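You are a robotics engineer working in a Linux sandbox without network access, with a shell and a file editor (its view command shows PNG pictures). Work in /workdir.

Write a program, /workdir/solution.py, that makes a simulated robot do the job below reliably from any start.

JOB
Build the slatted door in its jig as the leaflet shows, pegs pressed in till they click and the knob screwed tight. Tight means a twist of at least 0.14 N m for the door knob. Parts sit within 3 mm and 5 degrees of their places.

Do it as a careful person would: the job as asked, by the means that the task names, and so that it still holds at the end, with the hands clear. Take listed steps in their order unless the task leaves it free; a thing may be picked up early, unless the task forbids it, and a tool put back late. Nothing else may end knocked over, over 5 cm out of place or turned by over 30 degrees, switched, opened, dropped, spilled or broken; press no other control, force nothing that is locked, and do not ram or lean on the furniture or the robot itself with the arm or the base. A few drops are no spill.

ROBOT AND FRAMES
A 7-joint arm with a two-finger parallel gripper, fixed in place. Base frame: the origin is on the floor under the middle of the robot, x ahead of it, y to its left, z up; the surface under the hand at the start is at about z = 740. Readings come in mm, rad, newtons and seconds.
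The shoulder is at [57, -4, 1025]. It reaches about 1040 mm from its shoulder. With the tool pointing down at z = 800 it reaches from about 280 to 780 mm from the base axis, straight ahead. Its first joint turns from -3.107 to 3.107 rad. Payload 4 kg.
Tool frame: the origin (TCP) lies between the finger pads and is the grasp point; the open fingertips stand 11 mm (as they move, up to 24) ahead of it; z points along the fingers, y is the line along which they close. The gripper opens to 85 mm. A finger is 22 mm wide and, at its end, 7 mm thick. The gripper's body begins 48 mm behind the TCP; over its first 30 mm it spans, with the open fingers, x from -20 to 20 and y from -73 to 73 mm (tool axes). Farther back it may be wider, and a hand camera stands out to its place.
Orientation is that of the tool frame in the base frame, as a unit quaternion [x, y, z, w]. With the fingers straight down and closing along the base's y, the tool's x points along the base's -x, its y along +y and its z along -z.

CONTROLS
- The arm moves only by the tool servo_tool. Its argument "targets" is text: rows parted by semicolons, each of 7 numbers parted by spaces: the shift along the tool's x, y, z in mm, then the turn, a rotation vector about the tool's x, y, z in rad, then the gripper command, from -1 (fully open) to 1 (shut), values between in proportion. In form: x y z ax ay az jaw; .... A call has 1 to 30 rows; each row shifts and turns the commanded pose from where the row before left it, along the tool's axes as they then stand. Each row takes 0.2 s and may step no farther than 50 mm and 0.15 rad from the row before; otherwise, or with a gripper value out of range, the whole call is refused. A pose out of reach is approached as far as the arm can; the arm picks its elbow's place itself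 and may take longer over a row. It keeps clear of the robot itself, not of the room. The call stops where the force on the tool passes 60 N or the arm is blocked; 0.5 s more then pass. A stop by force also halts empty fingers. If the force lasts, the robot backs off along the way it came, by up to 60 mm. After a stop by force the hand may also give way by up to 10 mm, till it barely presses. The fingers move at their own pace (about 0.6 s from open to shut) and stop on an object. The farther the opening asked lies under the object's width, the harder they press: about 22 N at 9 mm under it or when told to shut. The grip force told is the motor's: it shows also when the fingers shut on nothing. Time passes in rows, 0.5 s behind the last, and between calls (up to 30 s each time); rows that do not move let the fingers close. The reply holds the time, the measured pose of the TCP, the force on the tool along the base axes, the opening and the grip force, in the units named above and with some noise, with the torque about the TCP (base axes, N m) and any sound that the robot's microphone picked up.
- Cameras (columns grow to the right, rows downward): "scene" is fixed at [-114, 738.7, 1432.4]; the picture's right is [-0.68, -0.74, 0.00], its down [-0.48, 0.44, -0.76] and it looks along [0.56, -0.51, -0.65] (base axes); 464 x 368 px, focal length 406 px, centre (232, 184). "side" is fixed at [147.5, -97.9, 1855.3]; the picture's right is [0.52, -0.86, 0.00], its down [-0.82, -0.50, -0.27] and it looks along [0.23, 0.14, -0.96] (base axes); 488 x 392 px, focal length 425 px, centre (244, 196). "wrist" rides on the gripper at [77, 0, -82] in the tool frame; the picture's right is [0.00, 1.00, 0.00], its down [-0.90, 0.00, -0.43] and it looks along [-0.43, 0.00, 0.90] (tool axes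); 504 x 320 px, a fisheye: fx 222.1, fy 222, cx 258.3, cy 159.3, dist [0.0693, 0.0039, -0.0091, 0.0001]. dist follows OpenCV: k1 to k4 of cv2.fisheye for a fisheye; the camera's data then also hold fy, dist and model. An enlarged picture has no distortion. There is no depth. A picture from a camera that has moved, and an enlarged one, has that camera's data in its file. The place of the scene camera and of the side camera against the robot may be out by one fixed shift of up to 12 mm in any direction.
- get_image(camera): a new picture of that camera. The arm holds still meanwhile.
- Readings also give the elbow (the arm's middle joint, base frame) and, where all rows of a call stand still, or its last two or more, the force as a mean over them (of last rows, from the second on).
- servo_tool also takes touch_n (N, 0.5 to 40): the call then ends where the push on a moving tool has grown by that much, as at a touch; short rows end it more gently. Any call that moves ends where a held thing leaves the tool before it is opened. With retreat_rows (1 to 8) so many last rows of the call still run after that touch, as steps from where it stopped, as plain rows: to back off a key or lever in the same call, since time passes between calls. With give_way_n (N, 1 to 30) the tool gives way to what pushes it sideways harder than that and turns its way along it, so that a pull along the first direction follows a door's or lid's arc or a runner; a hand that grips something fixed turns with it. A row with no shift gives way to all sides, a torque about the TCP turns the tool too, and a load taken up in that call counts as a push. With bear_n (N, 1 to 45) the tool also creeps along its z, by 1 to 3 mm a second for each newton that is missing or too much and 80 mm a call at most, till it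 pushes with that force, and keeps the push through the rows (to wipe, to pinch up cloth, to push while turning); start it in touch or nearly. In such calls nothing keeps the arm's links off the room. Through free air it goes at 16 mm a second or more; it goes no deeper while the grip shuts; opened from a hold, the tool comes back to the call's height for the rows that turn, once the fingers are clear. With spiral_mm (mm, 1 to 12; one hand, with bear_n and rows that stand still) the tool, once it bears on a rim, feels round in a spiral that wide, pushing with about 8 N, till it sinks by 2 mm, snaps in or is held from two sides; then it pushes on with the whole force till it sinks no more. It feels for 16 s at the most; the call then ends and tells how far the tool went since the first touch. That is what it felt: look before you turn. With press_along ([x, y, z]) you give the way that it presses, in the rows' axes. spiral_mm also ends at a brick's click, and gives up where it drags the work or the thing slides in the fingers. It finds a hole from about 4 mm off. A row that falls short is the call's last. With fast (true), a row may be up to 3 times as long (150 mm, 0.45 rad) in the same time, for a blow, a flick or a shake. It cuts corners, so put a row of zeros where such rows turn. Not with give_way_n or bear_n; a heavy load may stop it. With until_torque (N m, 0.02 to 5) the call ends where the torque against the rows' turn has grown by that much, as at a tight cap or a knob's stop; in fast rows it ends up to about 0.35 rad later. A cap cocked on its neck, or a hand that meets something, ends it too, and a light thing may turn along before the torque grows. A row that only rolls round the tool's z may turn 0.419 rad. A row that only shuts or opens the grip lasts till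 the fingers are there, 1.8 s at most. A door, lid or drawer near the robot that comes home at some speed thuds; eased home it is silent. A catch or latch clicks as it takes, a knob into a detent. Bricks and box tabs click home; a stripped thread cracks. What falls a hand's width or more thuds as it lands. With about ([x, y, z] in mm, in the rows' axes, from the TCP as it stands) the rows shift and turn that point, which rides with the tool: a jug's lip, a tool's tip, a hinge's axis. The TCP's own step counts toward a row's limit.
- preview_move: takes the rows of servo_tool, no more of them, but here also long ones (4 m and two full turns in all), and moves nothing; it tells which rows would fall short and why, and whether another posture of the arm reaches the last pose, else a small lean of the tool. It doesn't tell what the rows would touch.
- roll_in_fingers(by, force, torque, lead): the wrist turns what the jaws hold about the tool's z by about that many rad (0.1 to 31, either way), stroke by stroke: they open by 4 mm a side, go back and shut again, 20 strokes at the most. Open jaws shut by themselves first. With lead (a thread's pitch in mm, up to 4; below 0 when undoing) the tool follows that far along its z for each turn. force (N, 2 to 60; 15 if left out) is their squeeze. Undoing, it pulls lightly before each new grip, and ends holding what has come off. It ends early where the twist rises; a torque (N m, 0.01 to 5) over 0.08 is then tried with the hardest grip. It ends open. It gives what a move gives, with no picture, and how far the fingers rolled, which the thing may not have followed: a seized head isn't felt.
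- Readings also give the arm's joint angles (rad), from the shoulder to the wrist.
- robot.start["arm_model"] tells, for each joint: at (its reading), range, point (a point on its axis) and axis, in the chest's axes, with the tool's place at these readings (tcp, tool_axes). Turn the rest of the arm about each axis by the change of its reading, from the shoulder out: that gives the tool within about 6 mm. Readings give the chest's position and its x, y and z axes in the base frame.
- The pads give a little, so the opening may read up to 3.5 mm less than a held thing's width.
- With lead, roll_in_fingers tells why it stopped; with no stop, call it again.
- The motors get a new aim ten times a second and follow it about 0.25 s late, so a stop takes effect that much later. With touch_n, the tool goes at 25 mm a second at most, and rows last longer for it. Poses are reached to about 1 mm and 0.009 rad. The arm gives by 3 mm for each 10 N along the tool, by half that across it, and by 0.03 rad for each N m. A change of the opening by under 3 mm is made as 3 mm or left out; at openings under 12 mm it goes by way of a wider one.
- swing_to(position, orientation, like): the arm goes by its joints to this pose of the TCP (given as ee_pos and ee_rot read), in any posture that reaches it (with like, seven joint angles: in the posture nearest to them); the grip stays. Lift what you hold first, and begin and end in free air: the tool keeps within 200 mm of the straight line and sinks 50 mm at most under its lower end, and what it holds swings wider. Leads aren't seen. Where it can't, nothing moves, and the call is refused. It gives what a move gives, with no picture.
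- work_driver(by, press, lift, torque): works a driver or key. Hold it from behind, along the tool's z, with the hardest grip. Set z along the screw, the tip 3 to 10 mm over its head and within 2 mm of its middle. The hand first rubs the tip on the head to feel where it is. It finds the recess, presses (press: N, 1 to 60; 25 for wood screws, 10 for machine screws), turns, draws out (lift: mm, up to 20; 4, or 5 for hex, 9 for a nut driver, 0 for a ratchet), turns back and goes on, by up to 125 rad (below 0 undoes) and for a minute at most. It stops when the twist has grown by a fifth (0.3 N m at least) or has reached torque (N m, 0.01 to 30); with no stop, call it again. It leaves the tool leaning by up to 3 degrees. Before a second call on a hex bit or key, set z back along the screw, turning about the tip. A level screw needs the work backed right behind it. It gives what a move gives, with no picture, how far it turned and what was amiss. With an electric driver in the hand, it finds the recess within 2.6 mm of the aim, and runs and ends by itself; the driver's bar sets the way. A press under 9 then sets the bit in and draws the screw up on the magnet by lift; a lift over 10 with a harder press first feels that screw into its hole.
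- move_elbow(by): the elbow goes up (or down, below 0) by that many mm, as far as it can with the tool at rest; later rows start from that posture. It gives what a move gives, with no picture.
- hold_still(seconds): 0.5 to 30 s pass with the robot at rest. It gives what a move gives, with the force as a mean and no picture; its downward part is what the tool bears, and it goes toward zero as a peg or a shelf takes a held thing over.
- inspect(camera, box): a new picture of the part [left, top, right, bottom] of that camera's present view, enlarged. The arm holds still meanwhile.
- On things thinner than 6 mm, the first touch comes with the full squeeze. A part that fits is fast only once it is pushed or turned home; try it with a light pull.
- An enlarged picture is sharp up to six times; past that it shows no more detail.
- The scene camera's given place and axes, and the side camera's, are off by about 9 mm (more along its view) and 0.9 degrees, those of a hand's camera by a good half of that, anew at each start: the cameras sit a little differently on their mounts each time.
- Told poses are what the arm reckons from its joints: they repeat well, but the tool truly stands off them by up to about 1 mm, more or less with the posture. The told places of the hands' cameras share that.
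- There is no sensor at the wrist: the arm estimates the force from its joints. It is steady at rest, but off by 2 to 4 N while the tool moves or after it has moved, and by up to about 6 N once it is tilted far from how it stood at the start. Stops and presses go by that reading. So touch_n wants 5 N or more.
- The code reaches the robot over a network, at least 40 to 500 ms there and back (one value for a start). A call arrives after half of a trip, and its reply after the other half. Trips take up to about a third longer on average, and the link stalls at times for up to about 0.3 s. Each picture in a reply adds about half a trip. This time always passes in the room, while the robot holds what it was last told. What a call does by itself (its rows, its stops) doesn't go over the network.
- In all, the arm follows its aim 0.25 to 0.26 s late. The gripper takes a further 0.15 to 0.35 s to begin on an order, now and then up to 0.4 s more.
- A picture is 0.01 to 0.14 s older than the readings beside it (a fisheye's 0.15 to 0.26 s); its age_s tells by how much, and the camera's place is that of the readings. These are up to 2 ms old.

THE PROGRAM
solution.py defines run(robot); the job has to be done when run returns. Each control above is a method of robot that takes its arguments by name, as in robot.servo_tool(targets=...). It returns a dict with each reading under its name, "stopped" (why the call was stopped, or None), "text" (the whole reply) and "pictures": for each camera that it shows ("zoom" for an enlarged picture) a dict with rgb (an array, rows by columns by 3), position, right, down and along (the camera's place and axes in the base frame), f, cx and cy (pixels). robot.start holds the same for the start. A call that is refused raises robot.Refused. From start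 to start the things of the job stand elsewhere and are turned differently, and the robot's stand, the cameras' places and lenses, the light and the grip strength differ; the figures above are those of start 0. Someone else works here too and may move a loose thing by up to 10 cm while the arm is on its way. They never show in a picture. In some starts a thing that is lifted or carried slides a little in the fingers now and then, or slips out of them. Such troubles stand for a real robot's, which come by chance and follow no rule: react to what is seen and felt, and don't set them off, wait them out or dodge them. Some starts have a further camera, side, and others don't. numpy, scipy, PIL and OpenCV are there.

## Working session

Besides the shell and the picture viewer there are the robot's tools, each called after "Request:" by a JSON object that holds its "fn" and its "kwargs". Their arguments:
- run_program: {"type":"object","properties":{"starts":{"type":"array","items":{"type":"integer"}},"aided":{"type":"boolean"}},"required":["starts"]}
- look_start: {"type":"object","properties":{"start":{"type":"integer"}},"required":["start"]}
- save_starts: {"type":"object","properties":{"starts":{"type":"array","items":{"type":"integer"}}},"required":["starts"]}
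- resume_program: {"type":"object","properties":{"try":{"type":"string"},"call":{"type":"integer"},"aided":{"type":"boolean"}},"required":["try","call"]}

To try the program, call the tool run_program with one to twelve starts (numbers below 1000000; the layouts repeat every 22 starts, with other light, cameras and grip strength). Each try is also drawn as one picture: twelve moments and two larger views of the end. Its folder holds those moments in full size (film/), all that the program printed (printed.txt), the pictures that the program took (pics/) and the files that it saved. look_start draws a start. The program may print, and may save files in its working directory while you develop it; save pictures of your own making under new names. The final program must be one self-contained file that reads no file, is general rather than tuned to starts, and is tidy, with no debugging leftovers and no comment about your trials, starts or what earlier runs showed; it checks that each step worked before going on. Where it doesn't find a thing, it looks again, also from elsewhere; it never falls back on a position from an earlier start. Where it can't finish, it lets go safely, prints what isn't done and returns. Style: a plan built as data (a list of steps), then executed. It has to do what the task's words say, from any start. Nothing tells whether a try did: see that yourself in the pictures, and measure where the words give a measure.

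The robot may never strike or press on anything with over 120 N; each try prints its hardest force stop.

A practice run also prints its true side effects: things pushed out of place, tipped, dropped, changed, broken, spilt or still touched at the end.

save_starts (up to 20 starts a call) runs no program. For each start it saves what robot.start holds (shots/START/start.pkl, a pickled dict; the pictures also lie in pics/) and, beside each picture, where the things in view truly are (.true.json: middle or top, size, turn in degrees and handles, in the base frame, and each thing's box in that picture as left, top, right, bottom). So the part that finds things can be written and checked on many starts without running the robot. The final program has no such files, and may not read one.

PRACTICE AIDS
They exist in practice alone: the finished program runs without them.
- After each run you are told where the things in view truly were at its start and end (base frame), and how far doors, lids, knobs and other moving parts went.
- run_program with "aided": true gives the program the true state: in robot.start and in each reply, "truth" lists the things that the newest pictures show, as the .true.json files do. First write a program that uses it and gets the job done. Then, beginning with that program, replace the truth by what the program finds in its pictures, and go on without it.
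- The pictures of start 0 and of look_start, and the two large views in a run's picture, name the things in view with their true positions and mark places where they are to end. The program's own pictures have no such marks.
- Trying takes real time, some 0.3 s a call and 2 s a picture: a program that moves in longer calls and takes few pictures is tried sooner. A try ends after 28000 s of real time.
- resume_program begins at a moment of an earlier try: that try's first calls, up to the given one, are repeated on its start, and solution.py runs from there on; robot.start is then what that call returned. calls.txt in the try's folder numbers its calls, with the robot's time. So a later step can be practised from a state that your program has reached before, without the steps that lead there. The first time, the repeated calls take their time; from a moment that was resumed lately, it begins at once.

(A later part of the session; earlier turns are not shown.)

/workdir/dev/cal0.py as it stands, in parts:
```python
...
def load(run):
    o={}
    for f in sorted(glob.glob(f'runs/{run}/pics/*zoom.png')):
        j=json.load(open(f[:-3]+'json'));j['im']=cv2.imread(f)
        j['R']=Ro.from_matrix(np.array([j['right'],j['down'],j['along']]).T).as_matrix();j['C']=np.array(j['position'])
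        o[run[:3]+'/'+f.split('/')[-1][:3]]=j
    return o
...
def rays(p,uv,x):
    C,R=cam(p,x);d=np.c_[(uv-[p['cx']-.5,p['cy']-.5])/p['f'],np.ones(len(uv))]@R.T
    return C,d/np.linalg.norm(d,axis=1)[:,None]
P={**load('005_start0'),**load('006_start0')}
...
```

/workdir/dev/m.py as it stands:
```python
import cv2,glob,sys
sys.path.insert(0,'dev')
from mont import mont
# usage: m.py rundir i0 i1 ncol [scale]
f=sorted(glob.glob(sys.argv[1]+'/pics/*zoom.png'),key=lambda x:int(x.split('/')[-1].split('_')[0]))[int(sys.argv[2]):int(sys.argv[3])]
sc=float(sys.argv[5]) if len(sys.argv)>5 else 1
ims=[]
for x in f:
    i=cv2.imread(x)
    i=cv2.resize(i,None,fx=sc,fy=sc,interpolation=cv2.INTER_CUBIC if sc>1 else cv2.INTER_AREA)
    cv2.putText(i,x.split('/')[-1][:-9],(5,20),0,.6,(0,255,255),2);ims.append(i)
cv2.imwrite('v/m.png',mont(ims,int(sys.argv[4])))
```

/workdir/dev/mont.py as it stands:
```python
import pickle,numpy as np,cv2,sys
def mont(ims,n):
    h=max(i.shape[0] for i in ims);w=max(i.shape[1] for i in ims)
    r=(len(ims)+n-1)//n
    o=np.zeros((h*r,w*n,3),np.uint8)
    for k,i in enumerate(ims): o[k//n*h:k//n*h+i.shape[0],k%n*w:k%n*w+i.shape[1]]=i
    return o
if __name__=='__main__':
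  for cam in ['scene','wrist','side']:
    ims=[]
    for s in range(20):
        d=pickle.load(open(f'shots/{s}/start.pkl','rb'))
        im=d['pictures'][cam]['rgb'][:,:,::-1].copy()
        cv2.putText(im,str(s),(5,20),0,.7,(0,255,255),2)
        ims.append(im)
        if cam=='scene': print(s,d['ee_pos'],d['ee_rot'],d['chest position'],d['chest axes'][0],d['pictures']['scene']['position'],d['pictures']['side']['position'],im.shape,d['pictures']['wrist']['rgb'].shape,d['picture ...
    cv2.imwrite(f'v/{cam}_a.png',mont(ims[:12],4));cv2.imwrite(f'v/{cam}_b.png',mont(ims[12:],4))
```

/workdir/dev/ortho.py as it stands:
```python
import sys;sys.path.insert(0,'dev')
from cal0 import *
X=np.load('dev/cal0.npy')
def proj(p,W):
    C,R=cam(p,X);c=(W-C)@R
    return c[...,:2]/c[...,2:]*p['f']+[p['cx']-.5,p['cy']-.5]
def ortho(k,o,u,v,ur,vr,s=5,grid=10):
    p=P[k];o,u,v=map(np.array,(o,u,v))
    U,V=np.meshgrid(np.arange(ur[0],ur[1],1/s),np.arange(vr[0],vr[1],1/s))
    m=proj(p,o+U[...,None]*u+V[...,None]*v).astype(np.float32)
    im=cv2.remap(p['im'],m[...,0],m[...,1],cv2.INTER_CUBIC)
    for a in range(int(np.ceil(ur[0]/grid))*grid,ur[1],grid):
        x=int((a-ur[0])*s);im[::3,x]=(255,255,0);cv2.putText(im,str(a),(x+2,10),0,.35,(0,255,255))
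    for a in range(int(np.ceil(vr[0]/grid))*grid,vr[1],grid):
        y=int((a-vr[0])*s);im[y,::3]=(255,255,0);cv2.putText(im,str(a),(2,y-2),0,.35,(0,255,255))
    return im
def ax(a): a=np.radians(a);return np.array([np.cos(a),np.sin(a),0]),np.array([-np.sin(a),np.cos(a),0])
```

Request:
{"fn": "run_program", "kwargs": {"starts": [0]}}

```text
start 0: the program ran to its end; ended at 113 s after 92 calls; force stops 0; side effects: lv peg0 on the floor; lv peg2 on the floor; lv peg3 on the floor; lv peg block was pushed out of place; lv leaflet is still touched; picture: runs/008_start0/film.png
truly, at the start (base frame, mm): knob stile middle [430.0, 265.0, 761.0], turned -3.0 degrees; hinge stile middle [410.0, 340.0, 760.0], turned -2.0 degrees; narrow door rail middle [359.0, 413.0, 755.0], turned -91.0 degrees; wide door rail middle [374.0, 535.0, 755.0], turned -118.0 degrees; door slat middle [630.0, -135.0, 762.0], turned -92.0 degrees; door slat middle [630.0, -170.0, 762.0], turned -92.0 degrees; door slat middle [631.0, -205.0, 762.0], turned -89.0 degrees; door slat middle [632.0, -240.0, 762.0], turned -89.0 degrees; door slat middle [632.0, -275.0, 762.0], turned -89.0 degrees; door slat middle [633.0, -310.0, 762.0], turned -89.0 degrees; door slat middle [633.0, -345.0, 762.0], turned -90.0 degrees; cover strip middle [335.0, -232.0, 745.0], turned -86.0 degrees; cover strip middle [407.0, -256.0, 745.0], turned -84.0 degrees; walnut peg middle [706.0, 504.0, 747.0], turned 60.0 degrees; walnut peg middle [683.0, 550.0, 747.0], turned -8.0 degrees; walnut peg middle [648.0, 373.0, 747.0], turned -135.0 degrees
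truly, at the end (base frame, mm): knob stile middle [430.0, 265.0, 761.0], turned -3.0 degrees; hinge stile middle [410.0, 340.0, 760.0], turned -2.0 degrees; narrow door rail middle [359.0, 413.0, 755.0], turned -91.0 degrees; wide door rail middle [374.0, 535.0, 755.0], turned -118.0 degrees; door slat middle [630.0, -135.0, 762.0], turned -92.0 degrees; door slat middle [630.0, -170.0, 762.0], turned -92.0 degrees; door slat middle [631.0, -205.0, 762.0], turned -89.0 degrees; door slat middle [632.0, -240.0, 762.0], turned -89.0 degrees; door slat middle [632.0, -275.0, 762.0], turned -89.0 degrees; door slat middle [633.0, -310.0, 762.0], turned -89.0 degrees; door slat middle [633.0, -345.0, 762.0], turned -90.0 degrees; cover strip middle [335.0, -232.0, 745.0], turned -86.0 degrees; cover strip middle [407.0, -256.0, 745.0], turned -84.0 degrees; walnut peg middle [835.0, 777.0, 8.0], turned 44.0 degrees; walnut peg middle [661.0, 784.0, 725.0], turned -68.0 degrees; walnut peg middle [477.0, 924.0, 8.0], turned -66.0 degrees
] err [134.97  35.58 -76.05] [ -56.14 -305.93  752.82] q [-1.02  1.28 -0.18  0.18 -0.34  2.05 -0.05] dq [-0.02  0.01 -0.18 -0.01  0.17 -0.   -0.02] F [0.2, -2.0, 1.6] None
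  pic  [ 76.17   1.07 -82.16] [-350.28 -348.96 1542.76] 754.5 446.9 673.9 0.227 2.3
t 93.2 n 1 at [ 494.4 -432.3  929.4] err [ 0.  -0.1  0.6] [ 0.  0. -0.] q [-1.02  1.28 -0.18  0.18 -0.34  2.04 -0.05] dq [-0.02  0.01 -0.18 -0.01  0.17 -0.   -0.02] F [0.6, -1.8, 1.8] None
t 97.1 n 16 at [ 585.5 -280.   930.3] err [ 0.25 -0.37 -0.3 ] [ 2.53 -5.17  1.27] q [-0.66  0.52  0.04  1.78 -0.94  0.52 -1.69] dq [ 0.03 -0.    0.04  0.   -0.03  0.02  0.02] F [0.2, -0.7, -1.0] None
t 98.1 n 2 at [ 585.7 -280.8  849.1] err [ 0.05  0.43 -0.23] [-0.02  1.15  6.33] q [-0.84  0.69 -0.23  1.85 -1.18  0.27 -1.33] dq [-0.15  0.02 -0.23 -0.01  0.17 -0.12 -0.12] F [0.0, -0.7, -0.2] None
  pic  [ 77.37  -0.61 -82.66] [-348.17 -346.32 1540.85] 327.7 248.9 336.7 0.222 1.1
  pic  [ 77.31  -0.61 -82.74] [-348.19 -346.44 1540.8 ] 1131.8 466.0 525.5 0.222 1.0
t 100.5 n 2 at [ 585.5 -280.7  930.3] err [-0.2  0.2 -0.3] [ 0. -0. -0.] q [-0.68  0.52  0.02  1.79 -0.94  0.5  -1.67] dq [ 0.01 -0.    0.02  0.   -0.02  0.01  0.02] F [0.9, -1.0, -0.1] None
t 104.7 n 18 at [578.7 447.9 932.5] err [-3.33  1.09 -2.5 ] [-17.45   7.89  -9.76] q [ 0.42  0.8  -0.17  1.19 -0.44  0.9  -1.87] dq [-0.09  0.01 -0.17 -0.01  0.16 -0.04 -0.09] F [1.1, -6.1, 4.0] None
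t 106.2 n 2 at [599.2 430.4 893.8] err [-23.83  18.59 -34.04] [-47.    40.93 -10.25] q [ 0.35  0.85 -0.21  1.25 -0.49  0.79 -1.75] dq [-0.11  0.01 -0.21 -0.01  0.21 -0.06 -0.12] F [0.5, -5.0, 2.6] stopped in row 2: the arm was blocked (hand on something outside); the commanded pose is now the measured one
  pic  [ 76.95   1.33 -82.52] [-350.15 -345.84 1542.17] 674.4 126.2 488.7 0.2 0.9
t 108.2 n 1 at [599.2 431.2 930.2] err [ 0.1 -1.1 -0.2] [-0.96 -4.42  1.87] q [ 0.37  0.81 -0.18  1.2  -0.47  0.87 -1.81] dq [-0.09  0.01 -0.18 -0.01  0.17 -0.04 -0.1 ] F [0.4, -3.2, 1.5] None
t 110.3 n 6 at [635.3 432.2 936.2] err [13.07  3.55 -6.2 ] [-37.45 282.78 -21.56] q [ 0.64  1.24  0.2   0.04 -0.21  1.79 -2.22] dq [ 0.    0.01  0.2  -0.04 -0.2   0.03  0.01] F [-0.3, -7.7, 7.1] None
t 111.8 n 3 at [635.2 428.8 923.8] err [  13.17    6.95 -105.54] [-29.32 260.18 -17.74] q [ 0.64  1.26  0.21  0.04 -0.21  1.8  -2.22] dq [ 0.   -0.    0.21 -0.   -0.21  0.01  0.01] F [6.3, -5.4, 6.6] None
  pic  [ 77.28   1.07 -82.08] [-349.86 -348.8  1541.22] 1636.4 302.4 895.0 0.197 0.8
real 107.09995937347412
```

```bash
cd /workdir; python3 dev/m.py runs/008_start0 0 20 5 0.78; cp v/m.png v/m1.png; python3 -c "
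import cv2
i=cv2.imread('runs/008_start0/film.png');cv2.imwrite('v/m.png',i[:600])"; grep -c . runs/008_start0/printed.txt; grep -n "stopped" runs/008_start0/printed.txt | cut -c1-120
```

```text
77
71:t 106.2 n 2 at [599.2 430.4 893.8] err [-23.83  18.59 -34.04] [-47.    40.93 -10.25] q [ 0.35  0.85 -0.21  1.25 -0.49
```

View /workdir/v/m1.png

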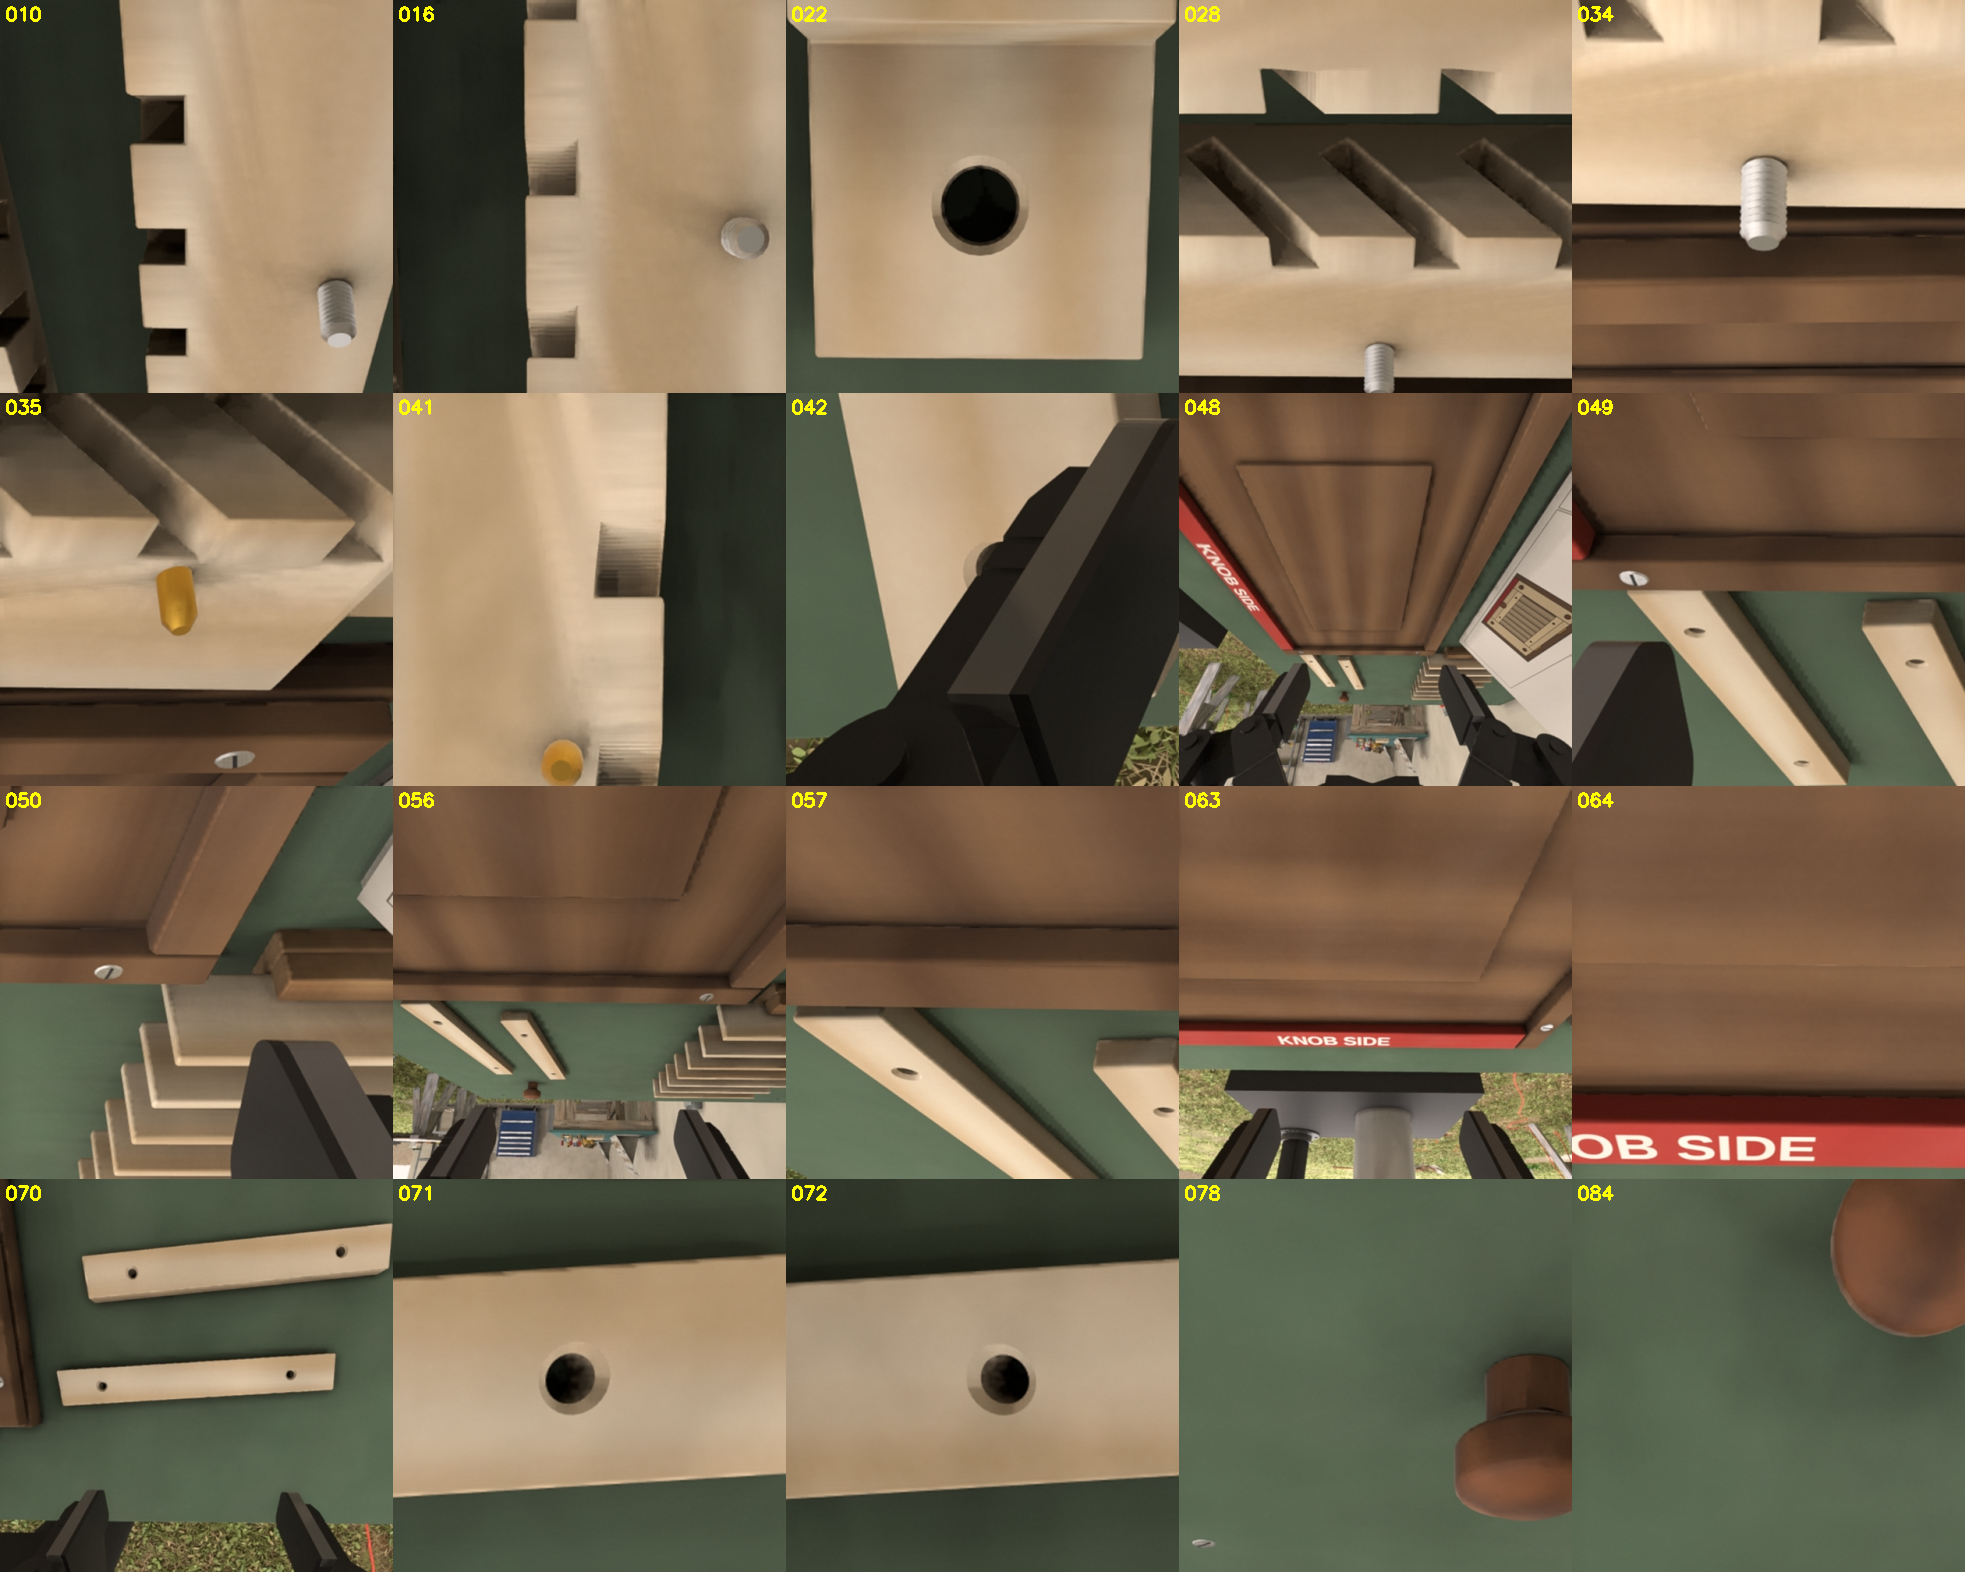

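View /workdir/v/m.png

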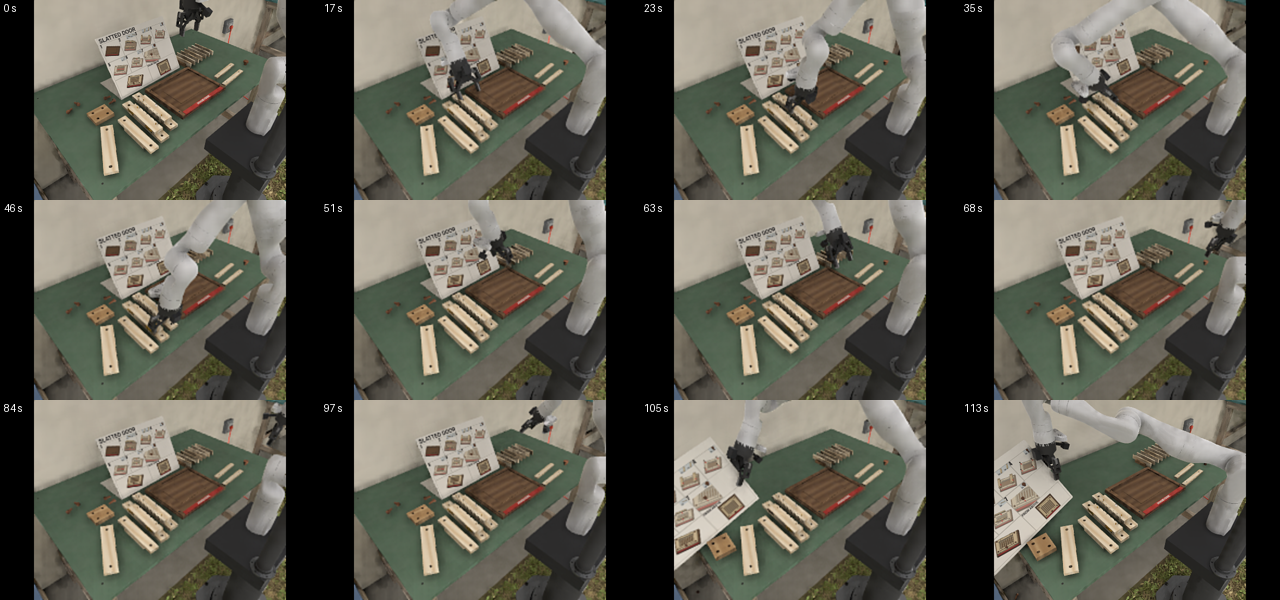

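```bash
cd /workdir; python3 - <<'E'
import sys;sys.path.insert(0,'dev')
from ortho import *
from mont import mont
P.update(load('008_start0'))
print([k for k in P if k[:3]=='008'])
u,v=ax(-2.75);z=np.array([0,0,1.]);o=np.array([428.5,264.7,740.])
ims=[ortho('008/028',o+22*v,u,z,(-30,30),(0,40),14,5),ortho('008/016',o+30*z,u,v,(-30,30),(-18,26),14,5),
 ortho('008/010',o+30*z,u,v,(-10,50),(-18,26),14,5),ortho('008/022',o+15*z,u,v,(-150,-90),(-22,22),14,5),
 ortho('008/071',[339,-298,750],*ax(-86),(-30,30),(-20,20),14,5),ortho('008/034',o-13*v,u,z,(-35,25),(15,55),14,5)]
cv2.imwrite('v/m.png',mont(ims,2))
E
```

```text
['008/010', '008/016', '008/022', '008/028', '008/034', '008/035', '008/041', '008/042', '008/048', '008/049', '008/050', '008/056', '008/057', '008/063', '008/064', '008/070', '008/071', '008/072', '008/078', '008/084', '008/090', '008/096', '008/097', '008/103', '008/109']
```

View /workdir/v/m.png

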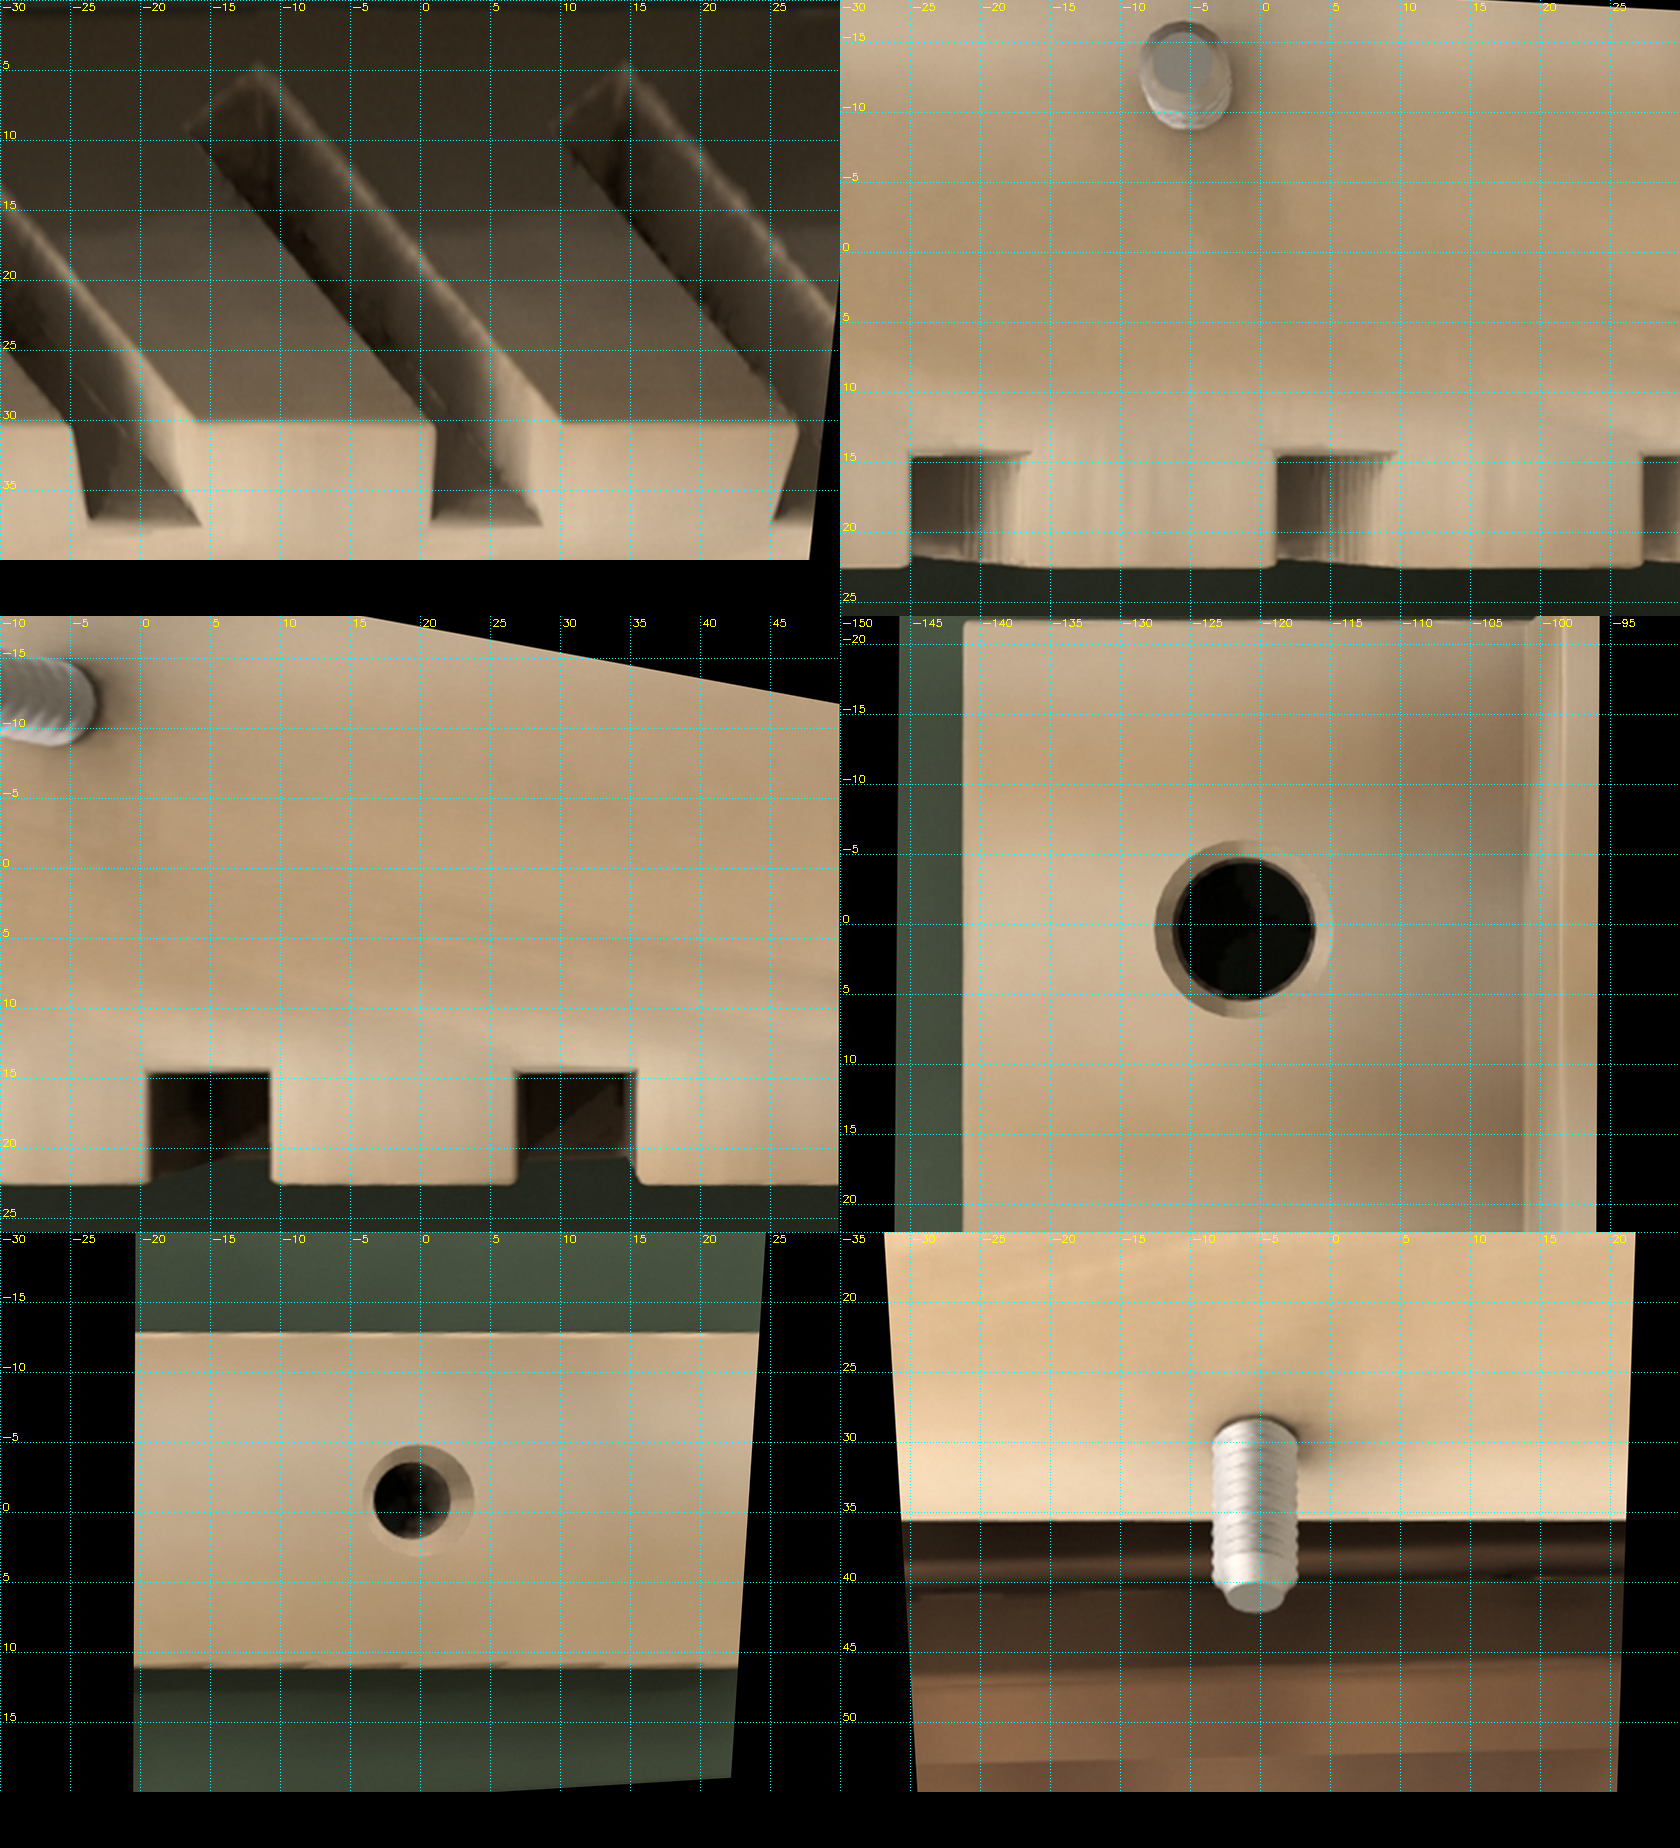

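```bash
cd /workdir; python3 - <<'E'
import sys;sys.path.insert(0,'dev')
from ortho import *
from mont import mont
P.update(load('008_start0'))
print([(k,P[k]['C'].round(),P[k]['f']) for k in P if k[:3]=='006'])
# triangulate screws
def tri(obs):
    A=np.zeros((3,3));b=np.zeros(3)
    for k,uv in obs:
        C,d=rays(P[k],np.array([uv],float),X);M=np.eye(3)-np.outer(d[0],d[0]);A+=M;b+=M@C
    return np.linalg.solve(A,b)
K=[k for k in P if k[:3]=='006' and abs(P[k]['f']-232.3)<1]
print(tri([('005/008',(1125-1008,104)),(K[1],(972-504,616-504))]),tri([('005/008',(1463-1008,106)),('005/023',(416,1185-1008)),('005/012',(167,631-504))]))
print(tri([('005/008',(1143-1008,324)),(K[1],(688-504,606-504)),(K[0],(395,708-504))]))
u,v=ax(-90)
cv2.imwrite('v/m.png',np.vstack([ortho('005/008',[463,22,762],u,v,(-175,175),(-145,145),3),ortho(K[0],[463,22,762],u,v,(-175,175),(-145,145),3)]))
E
```

```text
[('006/006', array([ 251., -499., 1204.]), 278.1), ('006/010', array([ 500., -302., 1208.]), 278.1), ('006/013', array([ 592.,   -0., 1207.]), 278.1), ('006/017', array([ 500.,  300., 1208.]), 278.1), ('006/020', array([ 253.,  500., 1207.]), 278.1), ('006/026', array([555.,  14., 963.]), 232.3), ('006/031', array([480., -64., 962.]), 232.3), ('006/036', array([409., -20., 962.]), 232.3), ('006/041', array([556.,  14., 962.]), 232.3), ('006/046', array([475.,  89., 962.]), 232.3), ('006/050', array([407.,  40., 963.]), 232.3), ('006/068', array([481., -64., 912.]), 335.5), ('006/070', array([481., -64., 912.]), 335.5), ('006/072', array([481., -64., 912.]), 335.5), ('006/074', array([481., -64., 912.]), 335.5), ('006/077', array([481., -64., 912.]), 335.5), ('006/079', array([481., -64., 912.]), 335.5), ('006/081', array([481., -64., 912.]), 335.5)]
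[ 331.873 -104.679  764.833] [331.924 194.478 763.702]
[ 531.56  -104.731  763.711]
```

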